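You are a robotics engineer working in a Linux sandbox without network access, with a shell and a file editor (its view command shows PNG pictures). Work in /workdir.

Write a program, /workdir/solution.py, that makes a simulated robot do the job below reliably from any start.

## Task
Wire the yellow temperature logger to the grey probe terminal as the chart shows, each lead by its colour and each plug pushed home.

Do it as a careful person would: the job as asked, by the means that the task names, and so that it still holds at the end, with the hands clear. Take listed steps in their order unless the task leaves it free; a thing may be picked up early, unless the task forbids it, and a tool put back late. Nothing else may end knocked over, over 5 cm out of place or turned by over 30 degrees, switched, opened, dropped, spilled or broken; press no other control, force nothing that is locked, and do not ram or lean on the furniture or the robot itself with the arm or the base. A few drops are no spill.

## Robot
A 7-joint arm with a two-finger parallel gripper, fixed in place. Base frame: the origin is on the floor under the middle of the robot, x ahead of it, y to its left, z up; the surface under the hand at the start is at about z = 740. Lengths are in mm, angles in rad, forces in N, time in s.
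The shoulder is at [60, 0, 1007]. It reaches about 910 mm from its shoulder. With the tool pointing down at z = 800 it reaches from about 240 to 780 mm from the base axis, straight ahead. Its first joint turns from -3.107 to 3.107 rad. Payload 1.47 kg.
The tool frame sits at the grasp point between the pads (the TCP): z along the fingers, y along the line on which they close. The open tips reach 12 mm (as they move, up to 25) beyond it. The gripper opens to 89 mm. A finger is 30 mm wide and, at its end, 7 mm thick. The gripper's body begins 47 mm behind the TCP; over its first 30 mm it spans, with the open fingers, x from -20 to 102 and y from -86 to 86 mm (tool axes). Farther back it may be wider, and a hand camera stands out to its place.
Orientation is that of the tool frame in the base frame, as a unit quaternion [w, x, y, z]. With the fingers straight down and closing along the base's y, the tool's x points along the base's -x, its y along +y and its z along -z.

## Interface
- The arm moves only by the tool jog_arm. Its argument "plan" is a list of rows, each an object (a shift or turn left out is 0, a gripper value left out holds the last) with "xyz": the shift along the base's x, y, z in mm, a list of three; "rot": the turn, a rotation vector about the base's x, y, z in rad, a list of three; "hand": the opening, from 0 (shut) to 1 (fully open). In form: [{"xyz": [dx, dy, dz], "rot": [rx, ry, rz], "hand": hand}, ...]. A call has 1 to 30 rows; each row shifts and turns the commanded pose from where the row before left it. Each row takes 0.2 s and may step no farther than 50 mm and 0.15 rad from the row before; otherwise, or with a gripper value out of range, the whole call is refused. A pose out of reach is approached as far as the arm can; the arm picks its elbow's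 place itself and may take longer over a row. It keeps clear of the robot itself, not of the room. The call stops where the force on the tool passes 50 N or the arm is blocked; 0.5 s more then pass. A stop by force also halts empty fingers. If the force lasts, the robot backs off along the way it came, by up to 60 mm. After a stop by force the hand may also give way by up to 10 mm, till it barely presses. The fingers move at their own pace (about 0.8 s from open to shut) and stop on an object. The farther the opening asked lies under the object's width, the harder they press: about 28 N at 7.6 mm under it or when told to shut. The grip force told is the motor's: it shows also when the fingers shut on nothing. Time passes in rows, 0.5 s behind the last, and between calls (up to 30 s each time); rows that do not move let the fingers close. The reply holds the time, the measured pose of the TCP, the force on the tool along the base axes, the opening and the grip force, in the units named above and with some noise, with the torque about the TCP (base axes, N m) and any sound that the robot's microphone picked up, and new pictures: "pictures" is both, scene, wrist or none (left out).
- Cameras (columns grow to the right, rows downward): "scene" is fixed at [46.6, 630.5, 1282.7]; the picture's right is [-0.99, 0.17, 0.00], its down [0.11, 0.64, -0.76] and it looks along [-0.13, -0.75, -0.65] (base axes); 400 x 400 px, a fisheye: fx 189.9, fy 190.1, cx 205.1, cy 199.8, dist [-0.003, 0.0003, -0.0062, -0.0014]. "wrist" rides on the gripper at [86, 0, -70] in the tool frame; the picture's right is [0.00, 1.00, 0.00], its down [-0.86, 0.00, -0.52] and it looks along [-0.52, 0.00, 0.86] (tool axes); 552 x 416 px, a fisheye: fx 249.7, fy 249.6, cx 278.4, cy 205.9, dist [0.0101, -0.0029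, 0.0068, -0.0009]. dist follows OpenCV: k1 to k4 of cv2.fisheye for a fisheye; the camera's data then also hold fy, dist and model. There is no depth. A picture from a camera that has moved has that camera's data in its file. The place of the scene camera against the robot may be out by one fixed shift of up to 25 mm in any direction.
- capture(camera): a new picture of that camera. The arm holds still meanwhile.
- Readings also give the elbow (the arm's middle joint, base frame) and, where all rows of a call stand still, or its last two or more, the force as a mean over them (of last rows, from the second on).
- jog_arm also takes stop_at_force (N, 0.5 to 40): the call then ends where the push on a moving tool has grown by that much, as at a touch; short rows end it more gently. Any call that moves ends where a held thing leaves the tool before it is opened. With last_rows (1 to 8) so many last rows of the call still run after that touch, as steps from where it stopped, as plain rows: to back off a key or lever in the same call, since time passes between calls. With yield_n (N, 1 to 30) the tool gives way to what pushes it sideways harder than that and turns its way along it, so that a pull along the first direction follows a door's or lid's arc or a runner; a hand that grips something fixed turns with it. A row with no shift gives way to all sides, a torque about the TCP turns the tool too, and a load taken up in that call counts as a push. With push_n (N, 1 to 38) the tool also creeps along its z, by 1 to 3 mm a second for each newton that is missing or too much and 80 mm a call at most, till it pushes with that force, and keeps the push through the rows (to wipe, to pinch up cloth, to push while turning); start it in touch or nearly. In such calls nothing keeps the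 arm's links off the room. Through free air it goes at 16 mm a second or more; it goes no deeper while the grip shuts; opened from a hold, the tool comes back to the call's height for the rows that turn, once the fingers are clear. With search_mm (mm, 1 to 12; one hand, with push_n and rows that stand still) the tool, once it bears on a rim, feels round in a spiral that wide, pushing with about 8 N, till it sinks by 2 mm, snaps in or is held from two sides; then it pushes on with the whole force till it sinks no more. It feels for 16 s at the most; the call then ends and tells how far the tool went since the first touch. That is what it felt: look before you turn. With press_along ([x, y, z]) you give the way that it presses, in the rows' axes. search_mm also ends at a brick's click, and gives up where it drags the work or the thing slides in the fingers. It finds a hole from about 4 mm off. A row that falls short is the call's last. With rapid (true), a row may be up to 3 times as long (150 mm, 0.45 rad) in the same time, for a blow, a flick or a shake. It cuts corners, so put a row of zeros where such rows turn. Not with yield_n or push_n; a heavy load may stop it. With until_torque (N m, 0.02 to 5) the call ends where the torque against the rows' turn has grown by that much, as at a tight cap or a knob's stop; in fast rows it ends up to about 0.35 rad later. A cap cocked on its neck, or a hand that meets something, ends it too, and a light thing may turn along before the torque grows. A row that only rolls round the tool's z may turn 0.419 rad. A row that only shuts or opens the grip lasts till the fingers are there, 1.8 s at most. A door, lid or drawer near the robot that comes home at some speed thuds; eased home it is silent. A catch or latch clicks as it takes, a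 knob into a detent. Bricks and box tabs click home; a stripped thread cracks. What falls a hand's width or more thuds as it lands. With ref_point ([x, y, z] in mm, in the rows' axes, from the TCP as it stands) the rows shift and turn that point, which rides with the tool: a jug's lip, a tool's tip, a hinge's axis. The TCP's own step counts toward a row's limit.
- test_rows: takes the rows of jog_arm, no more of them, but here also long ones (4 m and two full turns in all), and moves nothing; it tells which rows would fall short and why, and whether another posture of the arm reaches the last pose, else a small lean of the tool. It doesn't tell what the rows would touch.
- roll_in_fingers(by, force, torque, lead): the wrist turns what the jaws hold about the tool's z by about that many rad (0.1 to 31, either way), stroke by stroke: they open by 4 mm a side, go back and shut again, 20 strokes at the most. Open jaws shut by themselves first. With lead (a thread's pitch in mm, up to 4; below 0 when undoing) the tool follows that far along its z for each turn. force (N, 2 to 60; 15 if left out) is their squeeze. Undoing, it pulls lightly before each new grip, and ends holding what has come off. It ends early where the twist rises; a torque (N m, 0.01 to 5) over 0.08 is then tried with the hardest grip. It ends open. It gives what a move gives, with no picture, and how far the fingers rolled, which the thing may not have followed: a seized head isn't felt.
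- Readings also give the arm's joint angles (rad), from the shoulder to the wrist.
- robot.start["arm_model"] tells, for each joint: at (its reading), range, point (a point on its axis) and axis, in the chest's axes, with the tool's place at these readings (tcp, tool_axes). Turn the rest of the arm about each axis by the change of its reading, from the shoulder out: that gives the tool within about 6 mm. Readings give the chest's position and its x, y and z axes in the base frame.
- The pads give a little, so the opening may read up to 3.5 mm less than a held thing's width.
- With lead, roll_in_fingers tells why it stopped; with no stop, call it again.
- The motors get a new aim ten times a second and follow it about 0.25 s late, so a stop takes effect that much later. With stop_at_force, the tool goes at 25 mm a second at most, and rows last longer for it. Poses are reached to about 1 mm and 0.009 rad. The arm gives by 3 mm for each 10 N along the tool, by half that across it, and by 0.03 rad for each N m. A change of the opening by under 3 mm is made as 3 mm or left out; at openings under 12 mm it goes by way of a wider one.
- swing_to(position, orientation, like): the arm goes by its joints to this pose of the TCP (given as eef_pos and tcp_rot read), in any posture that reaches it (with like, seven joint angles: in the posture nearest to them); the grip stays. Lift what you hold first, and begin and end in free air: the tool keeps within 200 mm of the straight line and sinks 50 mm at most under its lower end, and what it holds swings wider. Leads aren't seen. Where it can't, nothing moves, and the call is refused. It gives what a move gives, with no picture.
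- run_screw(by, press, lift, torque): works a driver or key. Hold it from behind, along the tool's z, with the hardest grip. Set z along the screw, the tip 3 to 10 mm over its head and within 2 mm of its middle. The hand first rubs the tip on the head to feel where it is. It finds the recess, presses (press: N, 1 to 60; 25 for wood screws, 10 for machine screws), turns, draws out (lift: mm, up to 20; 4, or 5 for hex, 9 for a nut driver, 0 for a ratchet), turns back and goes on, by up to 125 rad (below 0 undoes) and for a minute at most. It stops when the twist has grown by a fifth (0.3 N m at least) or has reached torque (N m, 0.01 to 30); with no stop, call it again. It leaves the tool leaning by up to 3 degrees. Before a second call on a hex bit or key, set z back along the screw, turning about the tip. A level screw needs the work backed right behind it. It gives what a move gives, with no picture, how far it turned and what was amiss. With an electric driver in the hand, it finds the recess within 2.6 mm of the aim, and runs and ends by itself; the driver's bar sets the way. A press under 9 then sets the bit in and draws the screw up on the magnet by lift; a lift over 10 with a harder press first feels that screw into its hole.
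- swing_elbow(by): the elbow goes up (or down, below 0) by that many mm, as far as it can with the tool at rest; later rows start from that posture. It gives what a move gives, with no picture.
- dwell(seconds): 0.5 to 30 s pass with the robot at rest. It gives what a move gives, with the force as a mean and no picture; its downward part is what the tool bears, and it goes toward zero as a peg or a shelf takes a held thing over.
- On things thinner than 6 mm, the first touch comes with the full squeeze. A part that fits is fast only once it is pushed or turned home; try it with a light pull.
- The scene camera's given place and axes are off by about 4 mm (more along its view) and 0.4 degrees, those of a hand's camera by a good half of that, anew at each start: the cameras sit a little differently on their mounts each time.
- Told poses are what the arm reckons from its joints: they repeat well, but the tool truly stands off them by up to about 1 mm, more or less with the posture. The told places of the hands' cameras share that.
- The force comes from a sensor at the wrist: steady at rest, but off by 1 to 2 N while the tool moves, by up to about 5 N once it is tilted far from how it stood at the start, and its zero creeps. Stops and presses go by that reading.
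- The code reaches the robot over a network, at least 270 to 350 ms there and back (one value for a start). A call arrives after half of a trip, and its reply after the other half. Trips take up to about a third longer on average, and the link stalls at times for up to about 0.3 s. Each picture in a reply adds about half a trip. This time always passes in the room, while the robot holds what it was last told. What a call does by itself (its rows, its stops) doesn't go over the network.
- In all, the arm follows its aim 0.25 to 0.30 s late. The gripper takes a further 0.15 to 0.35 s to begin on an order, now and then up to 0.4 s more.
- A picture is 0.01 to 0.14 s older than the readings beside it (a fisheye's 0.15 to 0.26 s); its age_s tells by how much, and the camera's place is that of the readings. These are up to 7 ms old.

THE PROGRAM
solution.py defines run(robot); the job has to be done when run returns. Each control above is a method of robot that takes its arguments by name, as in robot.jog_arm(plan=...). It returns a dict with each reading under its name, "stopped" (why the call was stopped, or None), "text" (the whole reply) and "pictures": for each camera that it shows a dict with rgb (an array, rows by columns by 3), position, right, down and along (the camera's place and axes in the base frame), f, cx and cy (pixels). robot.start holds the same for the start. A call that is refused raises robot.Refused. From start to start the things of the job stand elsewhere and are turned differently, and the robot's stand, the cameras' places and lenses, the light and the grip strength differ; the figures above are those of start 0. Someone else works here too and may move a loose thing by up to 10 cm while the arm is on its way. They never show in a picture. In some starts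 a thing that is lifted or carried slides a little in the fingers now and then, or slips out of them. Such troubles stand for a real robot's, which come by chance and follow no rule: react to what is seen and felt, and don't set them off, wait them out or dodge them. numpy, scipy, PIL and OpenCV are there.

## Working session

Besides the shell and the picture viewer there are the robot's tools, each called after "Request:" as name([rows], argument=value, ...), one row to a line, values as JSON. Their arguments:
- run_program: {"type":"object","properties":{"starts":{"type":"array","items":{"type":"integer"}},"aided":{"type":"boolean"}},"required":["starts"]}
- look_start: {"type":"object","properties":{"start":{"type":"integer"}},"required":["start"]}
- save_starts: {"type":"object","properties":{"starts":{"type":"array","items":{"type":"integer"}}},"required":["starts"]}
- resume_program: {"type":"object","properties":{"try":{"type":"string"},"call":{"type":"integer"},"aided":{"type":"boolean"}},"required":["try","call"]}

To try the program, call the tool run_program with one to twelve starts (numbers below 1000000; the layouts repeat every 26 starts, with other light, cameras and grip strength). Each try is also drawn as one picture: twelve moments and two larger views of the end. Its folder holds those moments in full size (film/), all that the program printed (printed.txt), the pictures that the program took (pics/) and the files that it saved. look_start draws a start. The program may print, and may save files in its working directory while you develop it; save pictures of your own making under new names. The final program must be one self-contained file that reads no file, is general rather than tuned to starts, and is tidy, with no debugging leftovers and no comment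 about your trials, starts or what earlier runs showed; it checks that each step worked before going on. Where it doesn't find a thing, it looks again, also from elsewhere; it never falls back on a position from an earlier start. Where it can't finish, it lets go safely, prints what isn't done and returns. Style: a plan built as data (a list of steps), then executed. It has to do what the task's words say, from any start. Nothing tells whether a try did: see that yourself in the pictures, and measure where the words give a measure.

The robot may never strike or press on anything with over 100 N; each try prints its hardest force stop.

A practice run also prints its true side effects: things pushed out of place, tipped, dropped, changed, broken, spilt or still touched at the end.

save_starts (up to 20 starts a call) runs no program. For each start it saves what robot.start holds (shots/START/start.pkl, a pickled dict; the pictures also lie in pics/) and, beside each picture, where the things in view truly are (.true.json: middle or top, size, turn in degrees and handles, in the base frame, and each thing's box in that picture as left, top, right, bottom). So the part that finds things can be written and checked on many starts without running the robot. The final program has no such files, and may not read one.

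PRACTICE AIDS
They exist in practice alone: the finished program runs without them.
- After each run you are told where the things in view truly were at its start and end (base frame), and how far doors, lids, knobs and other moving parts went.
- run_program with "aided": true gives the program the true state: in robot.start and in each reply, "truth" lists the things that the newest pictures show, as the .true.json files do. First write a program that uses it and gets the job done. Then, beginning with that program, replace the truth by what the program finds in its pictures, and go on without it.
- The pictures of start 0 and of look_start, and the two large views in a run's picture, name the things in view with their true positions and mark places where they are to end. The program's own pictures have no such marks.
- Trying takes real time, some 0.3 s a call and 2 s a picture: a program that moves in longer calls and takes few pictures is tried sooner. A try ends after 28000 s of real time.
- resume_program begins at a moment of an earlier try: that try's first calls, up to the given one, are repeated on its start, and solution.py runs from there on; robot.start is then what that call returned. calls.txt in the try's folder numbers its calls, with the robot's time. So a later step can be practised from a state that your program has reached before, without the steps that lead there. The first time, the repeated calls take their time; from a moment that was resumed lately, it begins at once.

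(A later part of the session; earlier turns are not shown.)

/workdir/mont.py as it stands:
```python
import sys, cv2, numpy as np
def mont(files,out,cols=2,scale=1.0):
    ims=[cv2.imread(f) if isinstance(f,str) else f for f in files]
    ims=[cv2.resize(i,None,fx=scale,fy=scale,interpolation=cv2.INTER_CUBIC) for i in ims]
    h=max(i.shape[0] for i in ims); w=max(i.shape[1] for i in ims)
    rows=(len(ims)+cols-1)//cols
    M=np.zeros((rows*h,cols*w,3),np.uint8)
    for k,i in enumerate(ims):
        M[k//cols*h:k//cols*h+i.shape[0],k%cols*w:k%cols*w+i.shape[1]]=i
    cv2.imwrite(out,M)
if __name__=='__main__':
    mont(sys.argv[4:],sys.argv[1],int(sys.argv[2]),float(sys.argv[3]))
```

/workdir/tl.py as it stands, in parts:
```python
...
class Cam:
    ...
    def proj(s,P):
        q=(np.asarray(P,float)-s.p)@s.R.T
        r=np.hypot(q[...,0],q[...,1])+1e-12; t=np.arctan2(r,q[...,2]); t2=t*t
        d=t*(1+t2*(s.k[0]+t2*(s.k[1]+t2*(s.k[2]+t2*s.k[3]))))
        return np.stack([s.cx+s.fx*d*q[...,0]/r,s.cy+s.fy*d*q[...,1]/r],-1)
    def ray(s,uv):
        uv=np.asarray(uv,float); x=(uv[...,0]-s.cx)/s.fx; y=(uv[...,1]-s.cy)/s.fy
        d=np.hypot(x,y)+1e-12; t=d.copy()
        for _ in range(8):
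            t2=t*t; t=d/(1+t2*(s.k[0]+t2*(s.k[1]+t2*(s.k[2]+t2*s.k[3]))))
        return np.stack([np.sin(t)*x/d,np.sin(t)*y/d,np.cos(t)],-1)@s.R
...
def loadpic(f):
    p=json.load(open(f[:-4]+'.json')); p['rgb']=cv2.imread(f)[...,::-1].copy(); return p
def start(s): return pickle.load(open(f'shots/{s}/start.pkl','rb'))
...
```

View /workdir/v/a.png

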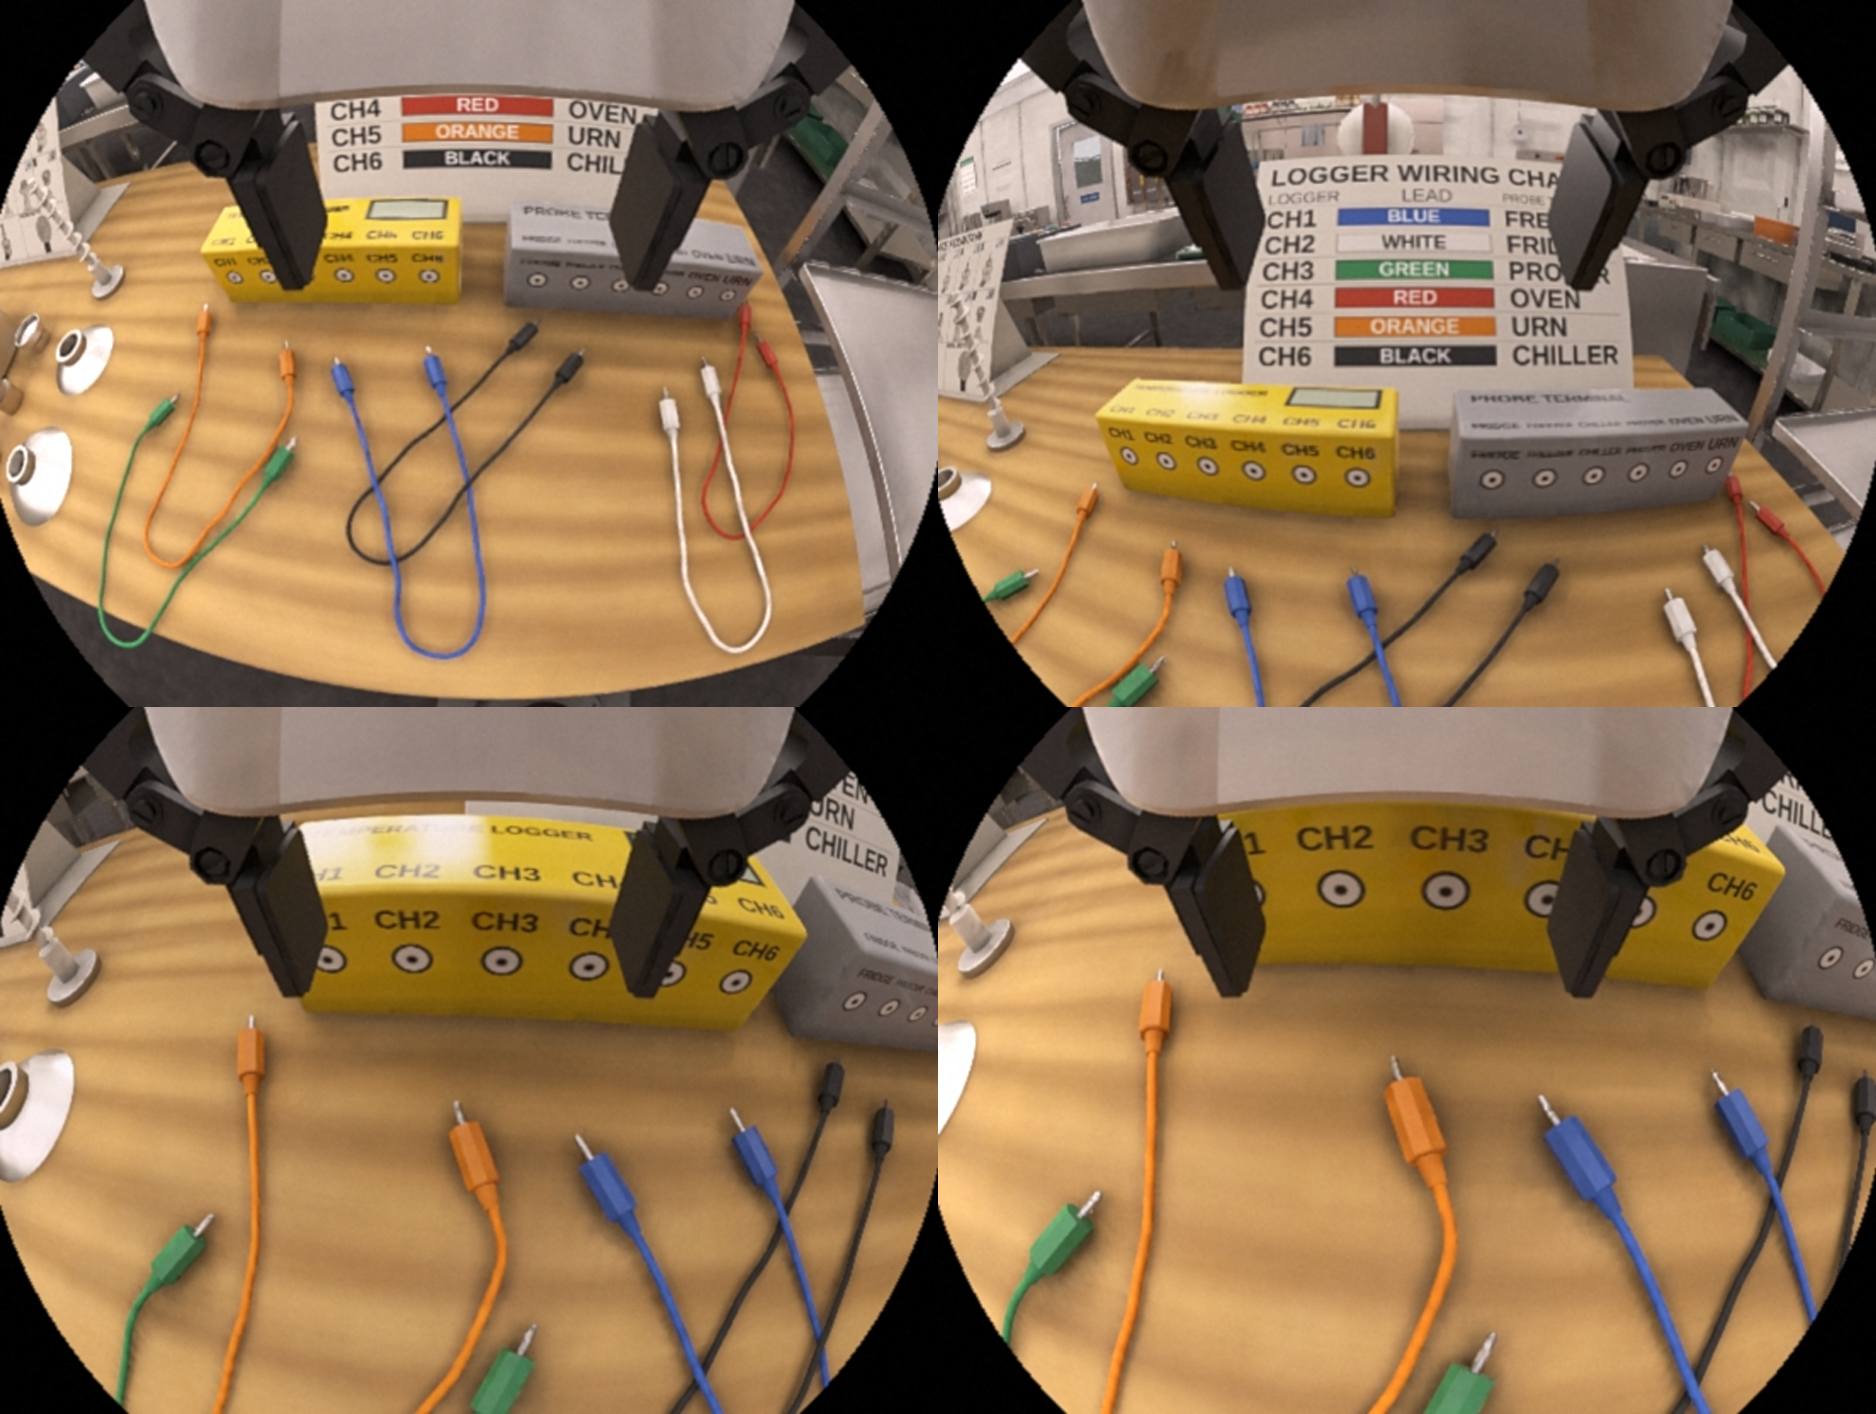

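View /workdir/v/b.png

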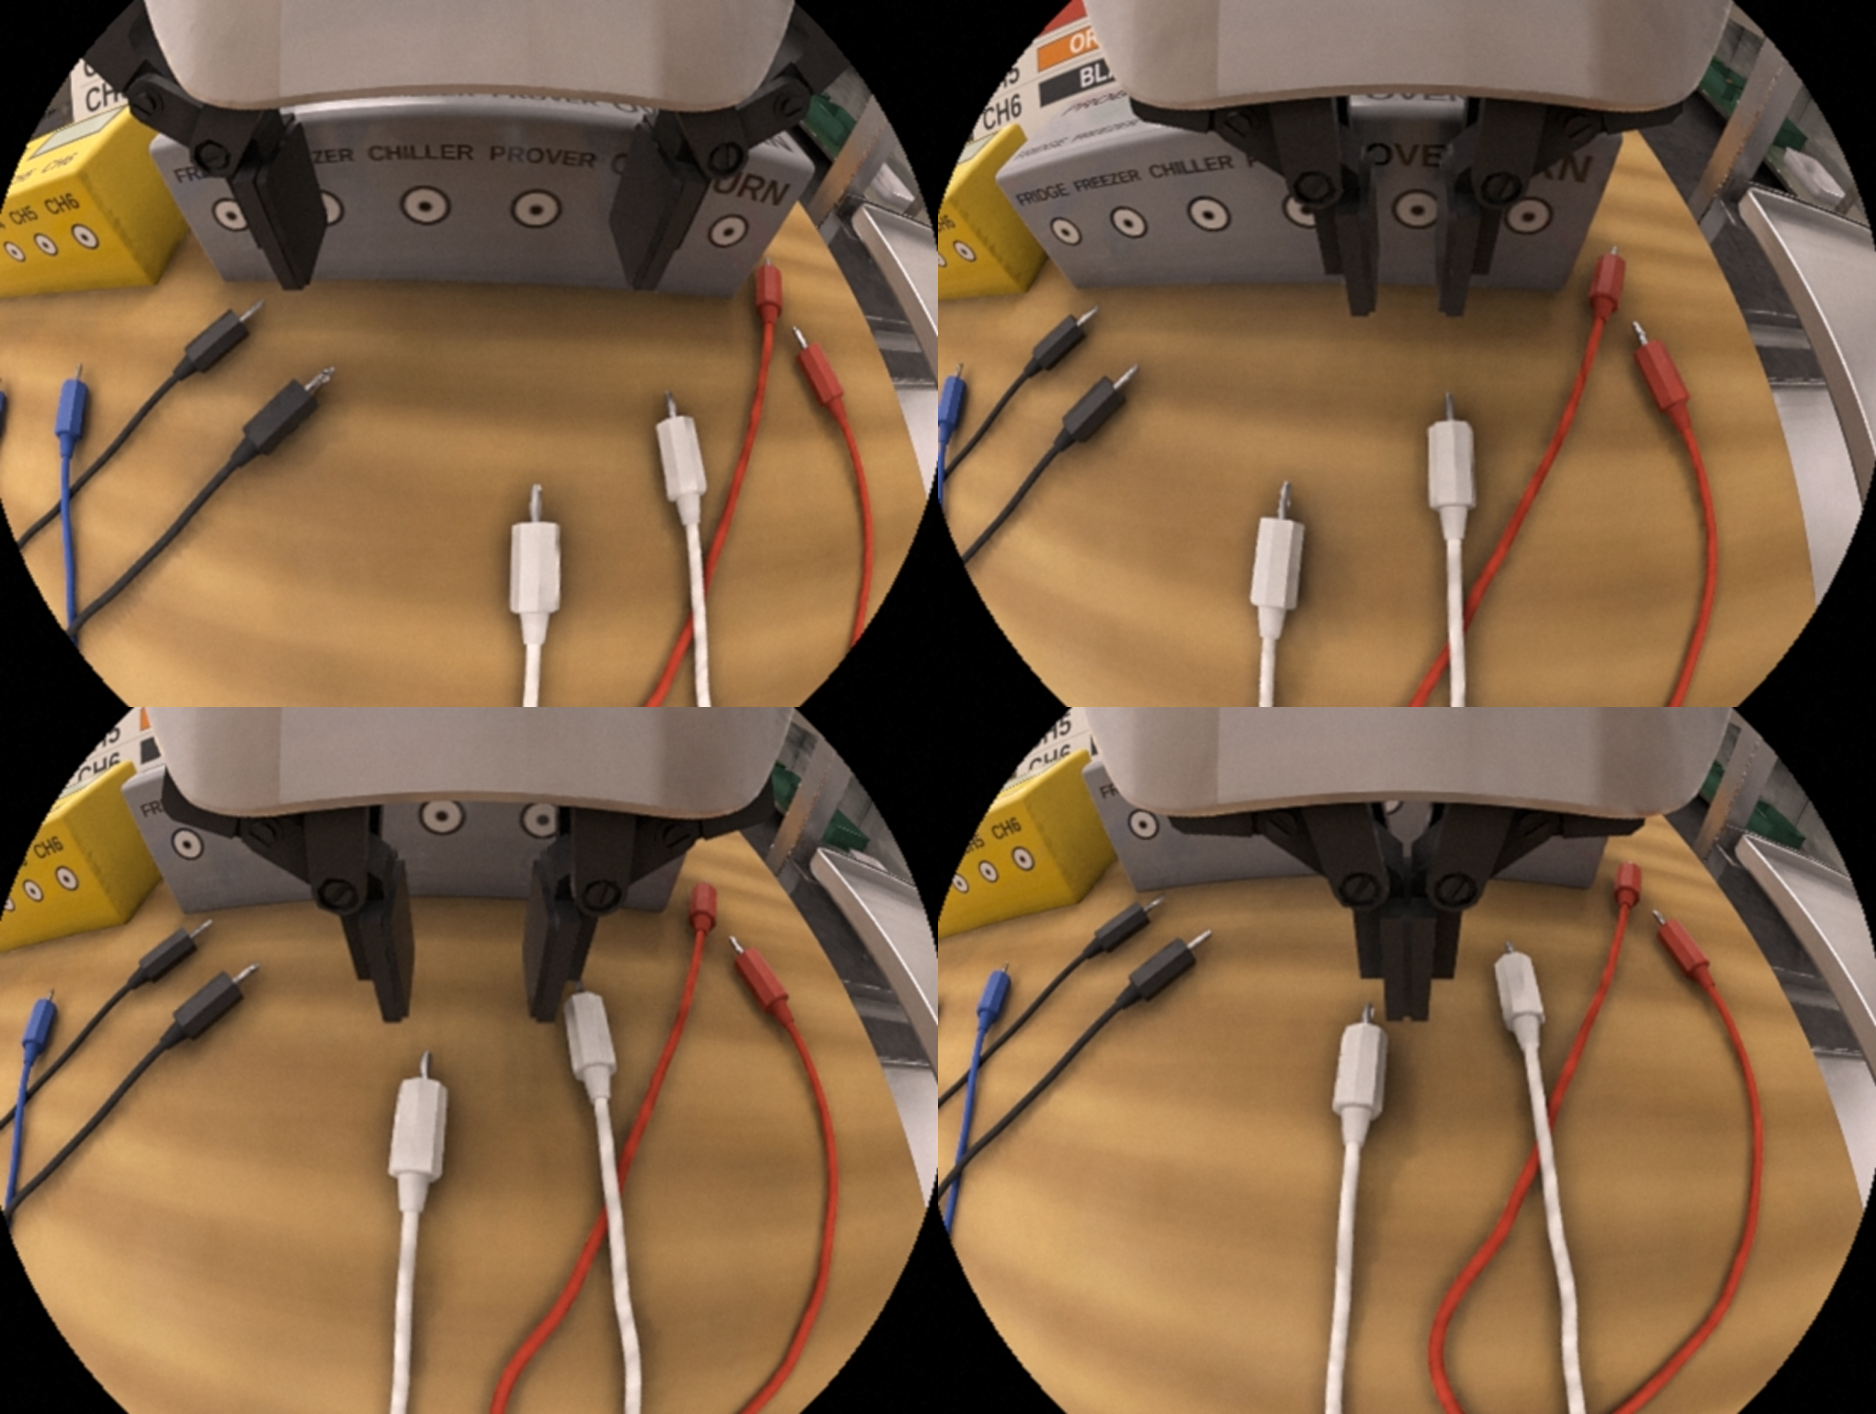

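View /workdir/runs/004_start5/film.png

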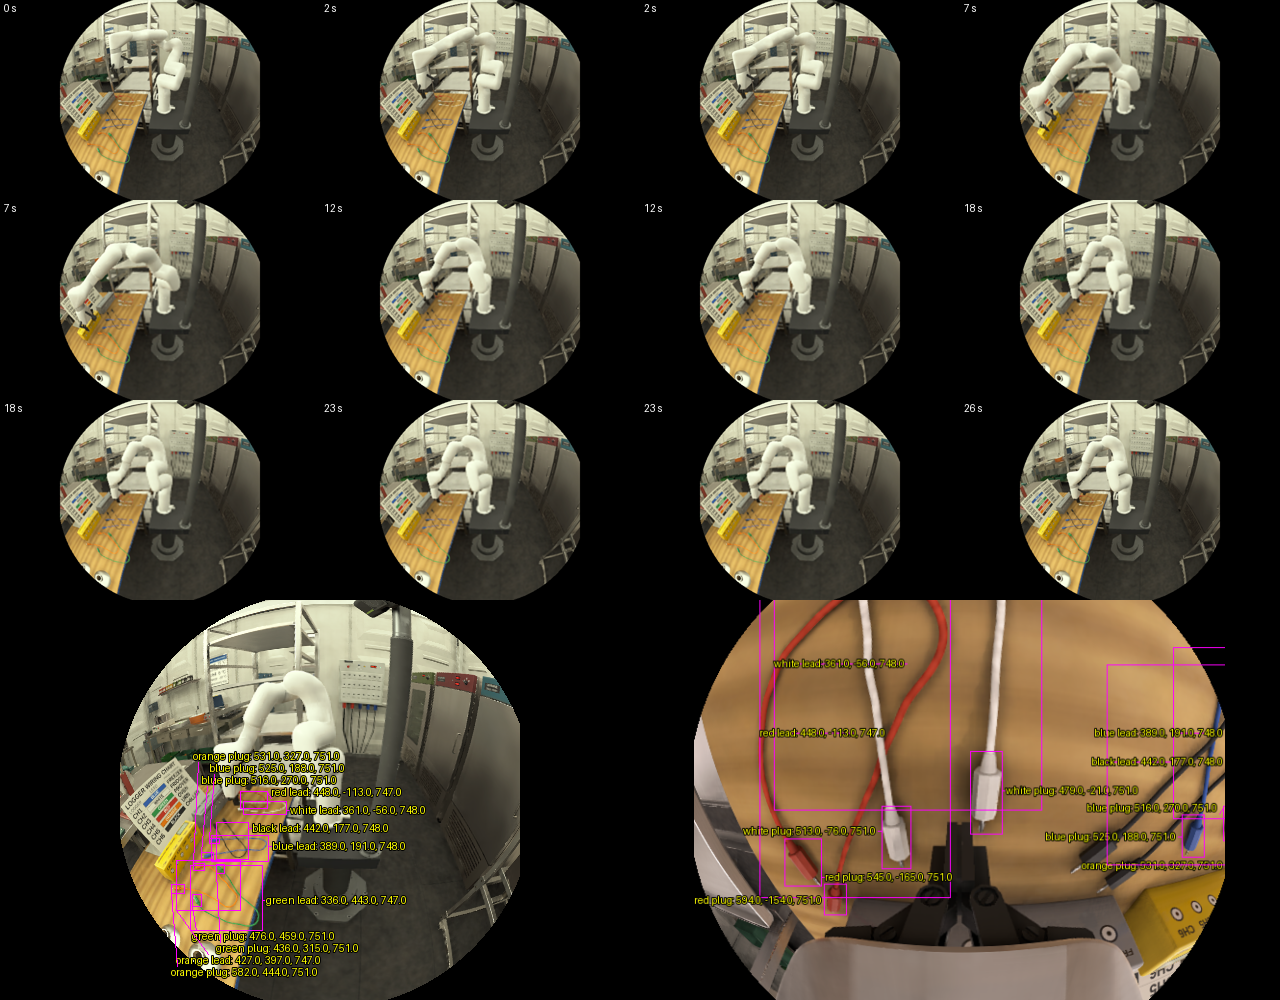

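```bash
cd /workdir; cat >> tl.py <<'E'
def tri(cams,uvs):
    A=np.zeros((3,3));b=np.zeros(3)
    for c,uv in zip(cams,uvs):
        r=c.ray(uv); M=np.eye(3)-np.outer(r,r); A+=M; b+=M@c.p
    P=np.linalg.solve(A,b)
    return P,[np.round(c.proj(P)-uv,1) for c,uv in zip(cams,uvs)]
E
python3 - <<'E'
from tl import *
np.set_printoptions(suppress=True,precision=1)
fs=sorted(glob.glob('runs/004_start5/pics/*_wrist.png'))[1:]
C=[Cam(loadpic(f)) for f in fs]
def px(k,x,y):
    x-= (k%2)*938; y-= ((k%4)//2)*707
    return np.array([551-((x+.5)/1.7-.5),415-((y+.5)/1.7-.5)])
def T(n,*o): print(n,*tri([C[k] for k,_,_ in o],[px(*a) for a in o]))
T('CH1',(0,235,277),(1,1129,455),(2,329,959))
T('CH2',(1,1166,460),(2,412,958),(3,1341,889))
T('CH3',(1,1208,465),(2,502,961),(3,1445,890))
T('CH6',(0,429,276),(1,1358,477),(2,736,981),(3,1710,926),(4,85,236))
T('FRIDGE',(0,538,280),(1,1492,479),(4,231,214),(5,1066,231),(6,186,843))
T('CHILLER',(1,1593,475),(4,425,205),(5,1209,214),(6,442,816))
T('URN',(0,728,295),(1,1714,465),(4,728,230),(5,1528,215))
T('logger top front right',(0,461,250),(1,1397,437),(2,806,935),(3,1782,872))
T('logger bot front right',(0,460,303),(1,1393,516),(2,742,1029),(3,1706,986))
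T('logger top back right',(0,461,199),(1,1398,389))
T('logger top front left',(0,202,248),(1,1097,418))
T('logger bot front left',(0,230,301),(1,1122,488),(2,305,1011))
T('term bot front left',(0,505,305),(1,1453,517),(4,224,279),(5,1082,286))
T('term bot front right',(4,733,295),(5,1563,291),(6,667,910))
T('term top front left',(0,507,250),(1,1451,440),(4,152,152),(5,998,180))
T('black bar L bot',(0,404,170),(1,1335,366))
T('black bar R bot',(0,551,168),(1,1496,366))
T('red bar L top',(0,402,97),(1,1337,289))
E
```

```text
CH1 [610.9 390.9 786.2] [array([0.5, 0.9]), array([ 0.1, -1.1]), array([-1. ,  0.2])]
CH2 [612.6 353.3 783.9] [array([-0., -1.]), array([0.1, 0.6]), array([0.1, 1.3])]
CH3 [611.4 312.8 783.6] [array([ 0.1, -1. ]), array([0.4, 1. ]), array([-0.5,  0.8])]
CH6 [605.4 191.4 783.6] [array([0.1, 1.2]), array([ 0.1, -1.4]), array([ 0.1, -0.7]), array([-0.3,  0.1]), array([0. , 0.5])]
FRIDGE [600.5  93.1 784.3] [array([0.4, 1. ]), array([-0.5, -1.4]), array([-0.4,  0.1]), array([0.5, 0. ]), array([-0. ,  0.1])]
CHILLER [599.7   2.3 782.6] [array([-6.8, -0.6]), array([-18.4,   0.8]), array([-16.2,   1.9]), array([42.1, -0.6])]
URN [ 590.6 -105.3  786.2] [array([0.5, 0.7]), array([-0.3, -0.7]), array([-1.3, -0. ]), array([ 0.4, -0.2])]
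logger top front right [608.5 162.8 817.9] [array([0.5, 3.3]), array([ 0.1, -1.5]), array([ 0.2, -1.6]), array([-1.2, -2.3])]
logger bot front right [605.6 164.9 743. ] [array([0.8, 1. ]), array([-1.1, -0.8]), array([2.1, 0. ]), array([-2.3, -0.5])]
logger top back right [650.3 162.2 834.5] [array([-0.1, -0. ]), array([0.1, 0. ])]
logger top front left [621.9 421.  817.4] [array([ 0.4, -0.5]), array([-0.6,  0.5])]
logger bot front left [610.7 415.5 747. ] [array([0.2, 0.4]), array([-0.1, -0.2]), array([-0.2, -0.5])]
term bot front left [606.2 118.9 739.3] [array([0. , 0.9]), array([ 0.1, -1.3]), array([-1.7,  0.4]), array([ 1.4, -0.1])]
term bot front right [ 594.3 -134.1  741.5] [array([-0.6, -0.6]), array([-0.9,  0.7]), array([ 1.5, -0.1])]
term top front left [607.6 123.7 816.4] [array([0.5, 1.9]), array([-1.4, -0.9]), array([ 1.5, -1.1]), array([-0.5, -1.2])]
black bar L bot [726.2 222.3 816.6] [array([-0.2,  0. ]), array([ 0.2, -0. ])]
black bar R bot [755.9  61.9 801.6] [array([0.2, 0. ]), array([-0.2, -0. ])]
red bar L top [792.6 226.6 872.7] [array([-0.3,  0. ]), array([ 0.3, -0. ])]
```

```bash
cd /workdir; cat > ex.py <<'E'
import numpy as np, time, os, sys, pickle
from scipy.spatial.transform import Rotation as Rot
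np.set_printoptions(suppress=True,precision=2,linewidth=200)
def R_of(r):
    q=r['tcp_rot']; return Rot.from_quat([q[1],q[2],q[3],q[0]]).as_matrix()
def tool(yaw,pitch=0,flip=True):
    return (Rot.from_euler('z',yaw)*Rot.from_euler('y',-pitch)).as_matrix()@np.diag([1.,-1,-1] if flip else [-1.,1,-1])
class X:
    def __init__(s,robot):
        s.r=robot; s.p=np.array(robot.start['eef_pos']); s.R=R_of(robot.start); s.last=robot.start
    def show(s,tag,r,t):
        s.last=r
        skip=('chest','elbow','joints allow','tcp_rot')
        print('##',tag,'real %.1f'%(time.time()-t),' | '.join(l for l in r['text'].split('\n') if not l.startswith(skip)),'| rot err',Rot.from_matrix(R_of(r)@s.R.T).as_rotvec()*100 if 'tcp_rot' in r else '', 'cmd',s.p)
    def go(s,p=None,R=None,hand=None,step=40,still=2,tag='',**k):
        p=s.p if p is None else p; R=s.R if R is None else R
        d=np.array(p,float)-s.p; rv=Rot.from_matrix(R@s.R.T).as_rotvec()
        n=int(max(1,np.ceil(np.linalg.norm(d)/step),np.ceil(np.linalg.norm(rv)/.14)))
        rows=[{'xyz':list(d/n),'rot':list(rv/n)} for _ in range(n)]+[{}]*still
        if hand is not None: rows[0]['hand']=hand
        t=time.time()
        r=s.r.jog_arm(plan=rows,**k)
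        s.p=np.array(p,float); s.R=R
        s.show(tag,r,t)
        if r['stopped'] or 'push_n' in k: s.p=np.array(r['eef_pos'])
        return r
    def plugs(s,name):
        return [t for t in s.last.get('truth',[]) if t['name']==name+' plug']
E
cat > solution.py <<'E'
import sys; sys.path.insert(0,'/workdir')
from ex import *
def run(robot):
    x=X(robot)
    x.go([400,100,1030],tool(-1.6,0,False))
    x.go([400,100,1030],tool(0,0))
    x.go([420,160,1000],tool(0,.5),pictures='wrist')
    x.go([480,160,900],tool(0,.9),pictures='wrist')
    x.go([540,0,830],tool(0,.9),pictures='wrist')
    x.go([500,0,830],tool(0,.6),pictures='wrist')
    th=.3; yaw=np.radians(-3); d=np.array([np.cos(yaw),np.sin(yaw),0]); zt=744
    c=np.array([479,-21,751.]); front=c+11.5*d
    back=15*np.cos(th)+25*np.sin(th)+3
    g=front-back*d; g[2]=zt+15*np.sin(th)+25*np.cos(th)
    x.go(g+[0,0,40],tool(yaw,th),hand=.33,pictures='wrist')
    x.go(g+[0,0,6],pictures='wrist')
    x.go(g+[0,0,-6],step=1,stop_at_force=3,tag='touch')
    x.go(tag='still')
    x.go(x.p+[0,0,1.5],tag='up')
    gz=x.p[2]
    x.go(hand=0,still=5,pictures='wrist',tag='close')
    x.go(x.p+[0,0,40],step=15,pictures='wrist',tag='lift')
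    yaw=np.radians(-2.9); d=np.array([np.cos(yaw),np.sin(yaw),0])
    s=np.array([600.5,93.1,784.3]); e=s-back*d+[0,0,gz-751.3]
    x.go(e-60*d,tool(yaw,th),step=15,pictures='wrist',tag='pre')
    x.go(e-20*d,step=15,pictures='wrist',tag='pre2')
    x.go(e-5*d,step=1,stop_at_force=3,pictures='wrist',tag='touch')
    x.go(push_n=25,search_mm=5,press_along=list(d),pictures='wrist',tag='search')
    x.go(tag='still')
    x.go(hand=.3,still=4,tag='open',pictures='wrist')
    x.go(x.p+[0,0,40]-20*d,pictures='wrist')
    x.go([540,60,830],tool(0,.9),pictures='wrist')
E
```

```text
(no output)
```

Request:
run_program(starts=[5])

```text
start 5: the program ran to its end; ended at 55 s after 21 calls; force stops 0; side effects: none; picture: runs/005_start5/film.png
truly, at the start (base frame, mm): blue lead middle [389.0, 191.0, 748.0]; blue plug middle [516.0, 270.0, 751.0], turned -64.0 degrees; blue plug middle [525.0, 188.0, 751.0], turned -72.0 degrees; white lead middle [361.0, -56.0, 748.0]; white plug middle [479.0, -21.0, 751.0], turned -93.0 degrees; white plug middle [513.0, -76.0, 751.0], turned -90.0 degrees; green lead middle [336.0, 443.0, 747.0]; green plug middle [476.0, 459.0, 751.0], turned -127.0 degrees; green plug middle [436.0, 315.0, 751.0], turned -117.0 degrees; red lead middle [448.0, -113.0, 747.0]; red plug middle [594.0, -154.0, 751.0], turned -116.0 degrees; red plug middle [545.0, -165.0, 751.0], turned -78.0 degrees; orange lead middle [427.0, 397.0, 747.0]; orange plug middle [582.0, 444.0, 751.0], turned -74.0 degrees; orange plug middle [531.0, 327.0, 751.0], turned -72.0 degrees; black lead middle [442.0, 177.0, 748.0]
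truly, at the end (base frame, mm): blue lead middle [389.0, 191.0, 748.0]; blue plug middle [516.0, 270.0, 751.0], turned -64.0 degrees; blue plug middle [525.0, 188.0, 751.0], turned -72.0 degrees; white lead middle [424.0, 33.0, 757.0]; white plug middle [586.0, 96.0, 788.0], turned -92.0 degrees; white plug middle [513.0, -78.0, 752.0], turned -91.0 degrees; green lead middle [336.0, 443.0, 747.0]; green plug middle [476.0, 459.0, 751.0], turned -127.0 degrees; green plug middle [436.0, 315.0, 751.0], turned -117.0 degrees; red lead middle [448.0, -112.0, 747.0]; red plug middle [594.0, -154.0, 751.0], turned -116.0 degrees; red plug middle [546.0, -166.0, 751.0], turned -79.0 degrees; orange lead middle [427.0, 397.0, 747.0]; orange plug middle [582.0, 444.0, 751.0], turned -74.0 degrees; orange plug middle [531.0, 327.0, 751.0], turned -72.0 degrees; black lead middle [442.0, 177.0, 748.0]
95.8, 806.9] | wrist_force: [0.2, -0.1, -0.1] | mean force: [0.3, -0.13, -0.13] | ft_torque: [0.01, 0.03, 0.01] | grip_width: 14.8 | grip_force: 28.1 | joint angles: [-2.157, -0.867, 1.976, 1.857, -2.028, -0.826, 2.527] | rot err [-0.02 -0.13 -0.2 ] cmd [555.84  95.36 807.4 ]
## touch real 3.7 clock: 38.5 | eef_pos: [559.5, 94.8, 806.7] | wrist_force: [-0.2, -0.3, -0.4] | ft_torque: [0.02, 0.03, 0.01] | grip_width: 14.8 | grip_force: 27.7 | joint angles: [-2.169, -0.88, 1.977, 1.838, -2.025, -0.836, 2.529] | stopped in row 6: the force on the tool changed by as much as was asked; the commanded pose now lies on the row's line, as far along as the tool got | rot err [-0.01  0.09 -0.2 ] cmd [570.82  94.6  807.4 ]
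## search real 12.2 clock: 45.7 | eef_pos: [579.1, 96.8, 811.1] | wrist_force: [-0.6, -0.1, -0.4] | mean force: [-11.28, 0.58, 0.67] | ft_torque: [0.06, 0.0, 0.02] | grip_width: 14.8 | grip_force: 27.9 | joint angles: [-2.347, -1.077, 1.983, 1.463, -2.07, -1.154, 2.681] | the tool went since the first touch: [19.2, 0.9, 4.5] | heard: snap | stopped in row 3: it sank and bears again, or is held from two sides; the commanded pose is now the measured one | rot err [ 1.17 17.17  1.52] cmd [559.5  94.8 806.7]
## still real 1.5 clock: 47.3 | eef_pos: [579.1, 96.8, 811.1] | wrist_force: [0.0, -0.8, -0.2] | mean force: [-0.2, -0.48, -0.22] | ft_torque: [0.07, -0.01, 0.0] | grip_width: 14.8 | grip_force: 28.0 | joint angles: [-2.347, -1.077, 1.983, 1.463, -2.07, -1.154, 2.681] | rot err [ 1.17 17.17  1.52] cmd [579.1  96.8 811.1]
## open real 2.1 clock: 49.6 | eef_pos: [579.1, 96.8, 811.1] | wrist_force: [0.0, -0.4, 0.1] | mean force: [-0.1, -0.42, -0.06] | ft_torque: [0.05, 0.0, 0.01] | grip_width: 26.4 | grip_force: 0.0 | joint angles: [-2.347, -1.077, 1.983, 1.463, -2.07, -1.154, 2.681] | rot err [ 1.17 17.17  1.52] cmd [579.1  96.8 811.1]
##  real 1.4 clock: 51.6 | eef_pos: [559.1, 98.0, 850.7] | wrist_force: [-0.3, -0.6, 0.2] | mean force: [-0.3, -0.4, 0.3] | ft_torque: [0.08, -0.05, 0.01] | grip_width: 26.4 | grip_force: 0.0 | joint angles: [-2.264, -0.997, 1.906, 1.548, -2.112, -1.19, 2.672] | rot err [ 1.17 17.17  1.52] cmd [559.13  97.81 851.1 ]
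##  real 1.9 clock: 54.3 | eef_pos: [540.2, 60.1, 830.3] | wrist_force: [0.0, 0.0, 0.0] | mean force: [0.18, 0.11, 0.37] | ft_torque: [-0.02, 0.01, 0.0] | grip_width: 26.4 | grip_force: 0.1 | joint angles: [-1.84, -0.826, 1.724, 2.571, -0.944, -0.782, 1.349] | rot err [-0.78 17.8   1.62] cmd [540.  60. 830.]
```

```bash
cd /workdir; cat runs/005_start5/printed.txt | head -15; cat >> tl.py <<'E'
def sheet(run,out,idx=None,cols=3,scale=1.2,rot=False):
    fs=sorted(glob.glob(f'runs/{run}*/pics/*_wrist.png'))
    if idx is not None: fs=[fs[i] for i in idx if i<len(fs)]
    ims=[]
    for f in fs:
        im=cv2.imread(f)
        if rot: im=im[::-1,::-1].copy()
        cv2.putText(im,os.path.basename(f)[:-10],(2,14),0,.5,(255,255,255)); ims.append(im)
    mont(ims,out,cols,scale)
E
python3 -c "
from tl import *
sheet('005','v/a.png',range(1,16),3,1.15)"
```

```text
##  real 1.5 clock: 3.5 | eef_pos: [401.1, 100.0, 1029.5] | wrist_force: [0.1, 0.0, 0.1] | mean force: [0.13, 0.17, -0.11] | ft_torque: [-0.01, 0.01, 0.01] | grip_width: 88.8 | grip_force: 0.1 | joint angles: [0.681, -0.449, -0.328, 2.267, -0.145, 1.302, -1.117] | rot err [ 0.14 -0.14 -0.19] cmd [ 400.  100. 1030.]
##  real 1.6 clock: 7.2 | eef_pos: [400.7, 100.1, 1029.8] | wrist_force: [0.3, 0.2, 0.0] | mean force: [0.2, -0.09, -0.02] | ft_torque: [-0.03, 0.04, 0.0] | grip_width: 88.8 | grip_force: 0.0 | joint angles: [0.414, -0.422, -0.106, 2.269, -0.045, 1.295, 0.332] | rot err [ 0.   0.  -0.2] cmd [ 400.  100. 1030.]
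##  real 2.1 clock: 9.3 | eef_pos: [420.5, 160.2, 999.5] | wrist_force: [-0.1, -0.3, 0.1] | mean force: [0.11, 0.23, 0.03] | ft_torque: [0.02, -0.01, 0.02] | grip_width: 88.8 | grip_force: 0.2 | joint angles: [0.365, -0.592, 0.134, 2.646, -0.251, 0.651, 0.656] | rot err [0.14 0.08 0.24] cmd [ 420.  160. 1000.]
##  real 2.0 clock: 11.8 | eef_pos: [480.5, 160.0, 899.8] | wrist_force: [0.1, -0.2, 0.0] | mean force: [0.47, 0.34, -0.18] | ft_torque: [0.01, 0.03, 0.03] | grip_width: 88.8 | grip_force: 0.2 | joint angles: [-0.941, -0.649, 1.372, 2.852, -0.347, -0.405, 1.035] | rot err [-0.09  0.22  0.18] cmd [480. 160. 900.]
##  real 1.7 clock: 14.3 | eef_pos: [540.3, 0.2, 829.8] | wrist_force: [-0.2, -0.2, 0.1] | mean force: [0.12, -0.24, -0.04] | ft_torque: [0.0, 0.0, 0.03] | grip_width: 88.8 | grip_force: 0.1 | joint angles: [-2.126, -0.785, 1.97, 2.698, -0.508, -1.025, 0.864] | rot err [-0.27  0.22  0.09] cmd [540.   0. 830.]
##  real 1.9 clock: 16.6 | eef_pos: [500.6, 0.2, 830.0] | wrist_force: [-0.1, 0.1, -0.1] | mean force: [-0.48, -0.08, -0.73] | ft_torque: [-0.02, -0.01, 0.0] | grip_width: 88.8 | grip_force: 0.0 | joint angles: [-1.991, -0.347, 1.738, 2.672, -1.093, -0.473, 1.044] | rot err [-0.25  0.08  0.13] cmd [500.   0. 830.]
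##  real 1.8 clock: 19.1 | eef_pos: [466.9, -20.5, 812.2] | wrist_force: [0.1, 0.0, 0.0] | mean force: [-0.39, -0.17, 0.21] | ft_torque: [0.0, 0.02, 0.0] | grip_width: 29.2 | grip_force: 0.0 | joint angles: [-2.257, -0.48, 1.927, 2.293, -2.117, -0.592, 2.117] | rot err [-0.02 -0.13 -0.03] cmd [465.8  -20.31 812.32]
##  real 1.4 clock: 20.7 | eef_pos: [466.3, -20.6, 778.2] | wrist_force: [-0.2, -0.4, 0.1] | mean force: [0.49, -0.13, -0.51] | ft_torque: [0.06, -0.01, 0.02] | grip_width: 29.2 | grip_force: 0.1 | joint angles: [-2.393, -0.494, 2.073, 2.347, -1.96, -0.513, 1.944] | rot err [-0.02 -0.13 -0.03] cmd [465.8  -20.31 778.32]
## touch real 1.3 clock: 23.1 | eef_pos: [466.4, -20.4, 772.9] | wrist_force: [-0.3, -0.1, 0.6] | ft_torque: [0.0, 0.03, 0.01] | grip_width: 28.8 | grip_force: 0.1 | joint angles: [-2.431, -0.487, 2.119, 2.351, -1.95, -0.49, 1.929] | stopped in row 7: the force on the tool changed by as much as was asked; the commanded pose now lies on the row's line, as far along as the tool got | rot err [-0.01  0.09 -0.02] cmd [465.8  -20.31 766.32]
## still real 0.7 clock: 24.6 | eef_pos: [466.7, -20.2, 772.9] | wrist_force: [0.0, 0.1, -0.3] | mean force: [0.04, 0.11, -0.08] | ft_torque: [-0.02, -0.01, 0.0] | grip_width: 28.8 | grip_force: 0.0 | joint angles: [-2.431, -0.487, 2.119, 2.349, -1.95, -0.49, 1.929] | rot err [-0.02 -0.13 -0.03] cmd [466.4 -20.4 772.9]
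## up real 0.7 clock: 26.2 | eef_pos: [466.7, -20.2, 774.1] | wrist_force: [-0.3, -0.4, -0.2] | mean force: [-0.23, -0.16, -0.19] | ft_torque: [0.05, -0.05, 0.02] | grip_width: 29.2 | grip_force: 0.1 | joint angles: [-2.424, -0.487, 2.112, 2.349, -1.957, -0.494, 1.936] | rot err [-0.02 -0.13 -0.03] cmd [466.4 -20.4 774.4]
## close real 2.6 clock: 28.7 | eef_pos: [466.6, -20.3, 774.0] | wrist_force: [-0.1, -0.2, -0.2] | mean force: [-0.21, -0.17, -0.22] | ft_torque: [0.02, -0.02, 0.01] | grip_width: 14.8 | grip_force: 27.5 | joint angles: [-2.424, -0.487, 2.112, 2.349, -1.957, -0.494, 1.936] | rot err [-0.02 -0.13 -0.03] cmd [466.4 -20.4 774.4]
## lift real 3.2 clock: 30.8 | eef_pos: [466.1, -20.5, 814.5] | wrist_force: [0.0, 0.1, -0.1] | mean force: [-0.21, -0.04, 0.26] | ft_torque: [-0.02, 0.0, 0.0] | grip_width: 14.8 | grip_force: 27.8 | joint angles: [-2.238, -0.485, 1.902, 2.297, -2.112, -0.604, 2.115] | rot err [-0.02 -0.13 -0.03] cmd [466.4 -20.4 814.4]
## pre real 6.2 clock: 34.1 | eef_pos: [515.7, 98.2, 806.5] | wrist_force: [0.0, -0.2, -0.5] | mean force: [-0.04, -0.09, -0.11] | ft_torque: [0.01, -0.02, 0.01] | grip_width: 14.8 | grip_force: 27.9 | joint angles: [-2.047, -0.75, 1.948, 2.037, -2.061, -0.731, 2.496] | rot err [-0.02 -0.13 -0.2 ] cmd [515.89  97.39 807.4 ]
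## pre2 real 4.1 clock: 36.2 | eef_pos: [555.4, 95.8, 806.9] | wrist_force: [0.2, -0.1, -0.1] | mean force: [0.3, -0.13, -0.13] | ft_torque: [0.01, 0.03, 0.01] | grip_width: 14.8 | grip_force: 28.1 | joint angles: [-2.157, -0.867, 1.976, 1.857, -2.028, -0.826, 2.527] | rot err [-0.02 -0.13 -0.2 ] cmd [555.84  95.36 807.4 ]
```

View /workdir/v/a.png

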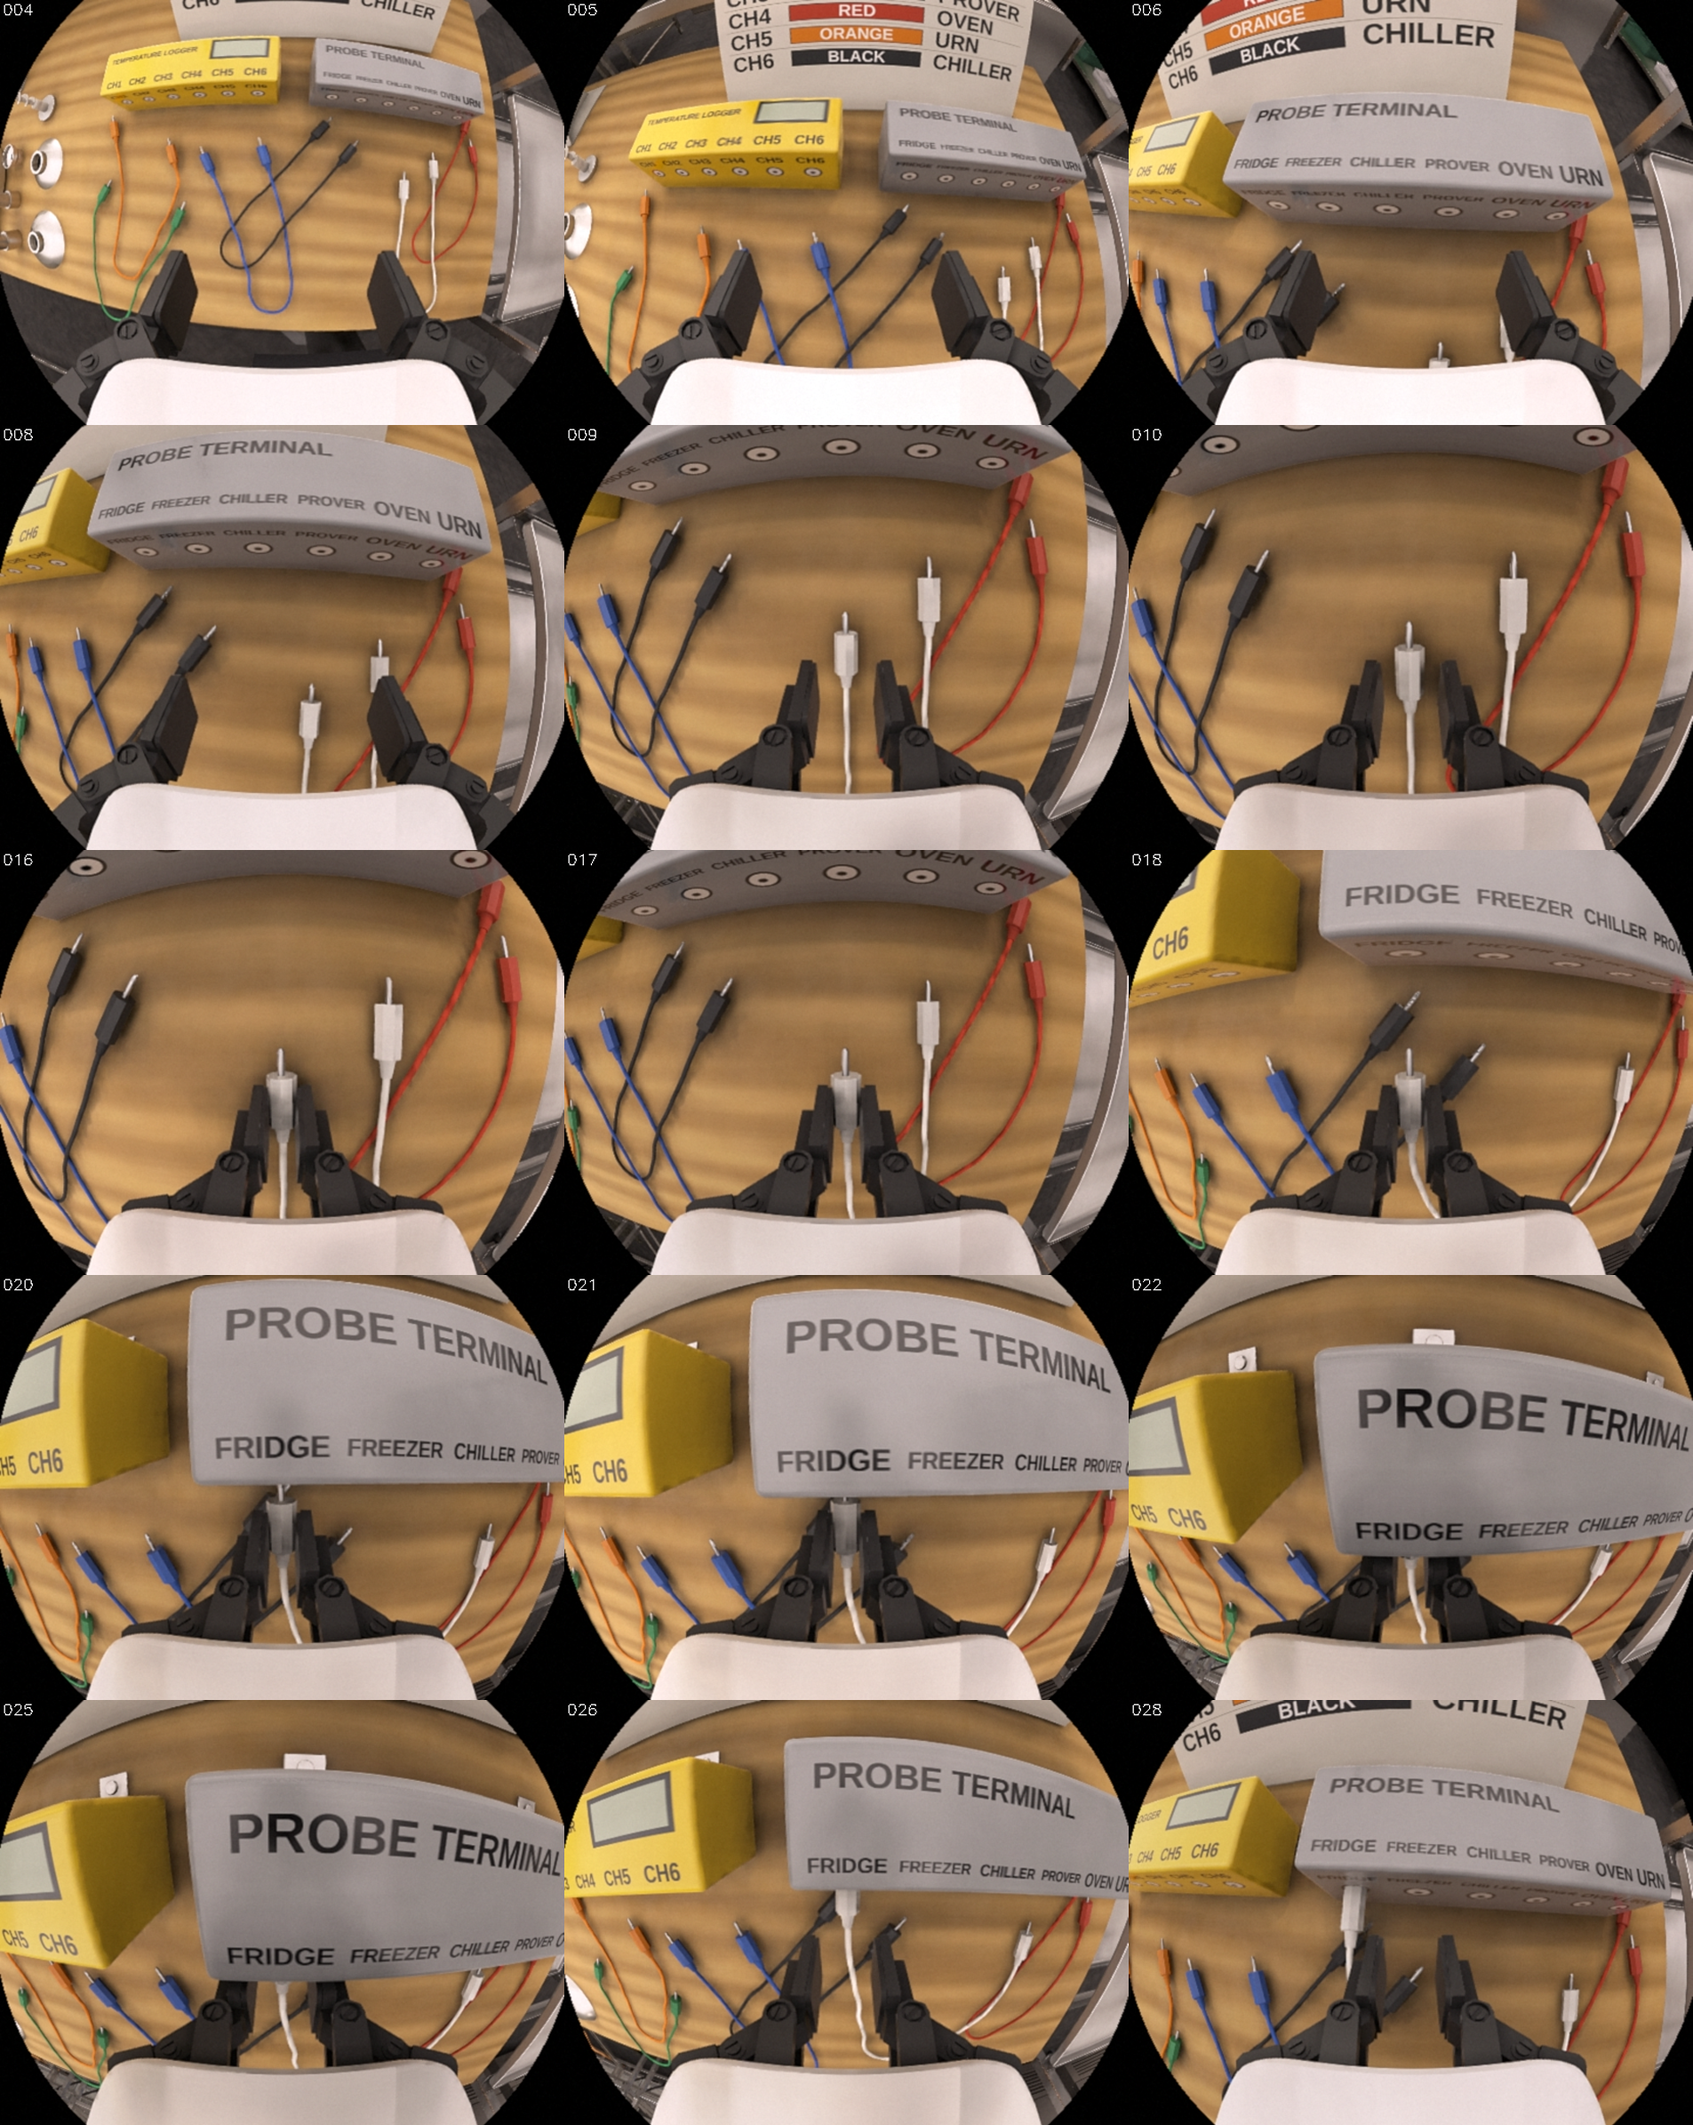

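```bash
cd /workdir; cat runs/005_start5/calls.txt | sed -n 13,18p; cat > solution.py <<'E'
import sys; sys.path.insert(0,'/workdir')
from ex import *
def run(robot):
    x=X(robot)
    x.R=tool(np.radians(-2.9),.3); x.p=np.array([555.84,95.36,807.4])
    d=np.array([1,-.035,0]); 
    c=np.array([556,97.0,810.9])
    for dy,dz in [(0,0),(1,0),(2,0),(3,0),(-1,0),(-2,0),(-3,0),(0,1),(0,2),(0,3),(0,-1),(0,-2),(0,-3),(0,0)]:
        p=c+[0,dy,dz]
        x.go(p,tag='at %s %s'%(dy,dz))
        r=x.go(p+9*d,step=1,stop_at_force=4,tag='touch')
        x.go(x.p-6*d,tag='back')
    x.go(c,pictures='wrist')
    x.go(c+4*d)
    for i in range(20):
        x.go(x.p+d,tag='step')
        if x.last['wrist_force'][0]<-38: break
    x.go(tag='end',pictures='wrist')
    print([t for t in x.last.get('truth',[]) if t['name']=='white plug'])
E
```

```text
13 30.8 s jog_arm
14 34.1 s jog_arm
15 36.2 s jog_arm
16 38.5 s jog_arm
17 45.7 s jog_arm
18 47.3 s jog_arm
```

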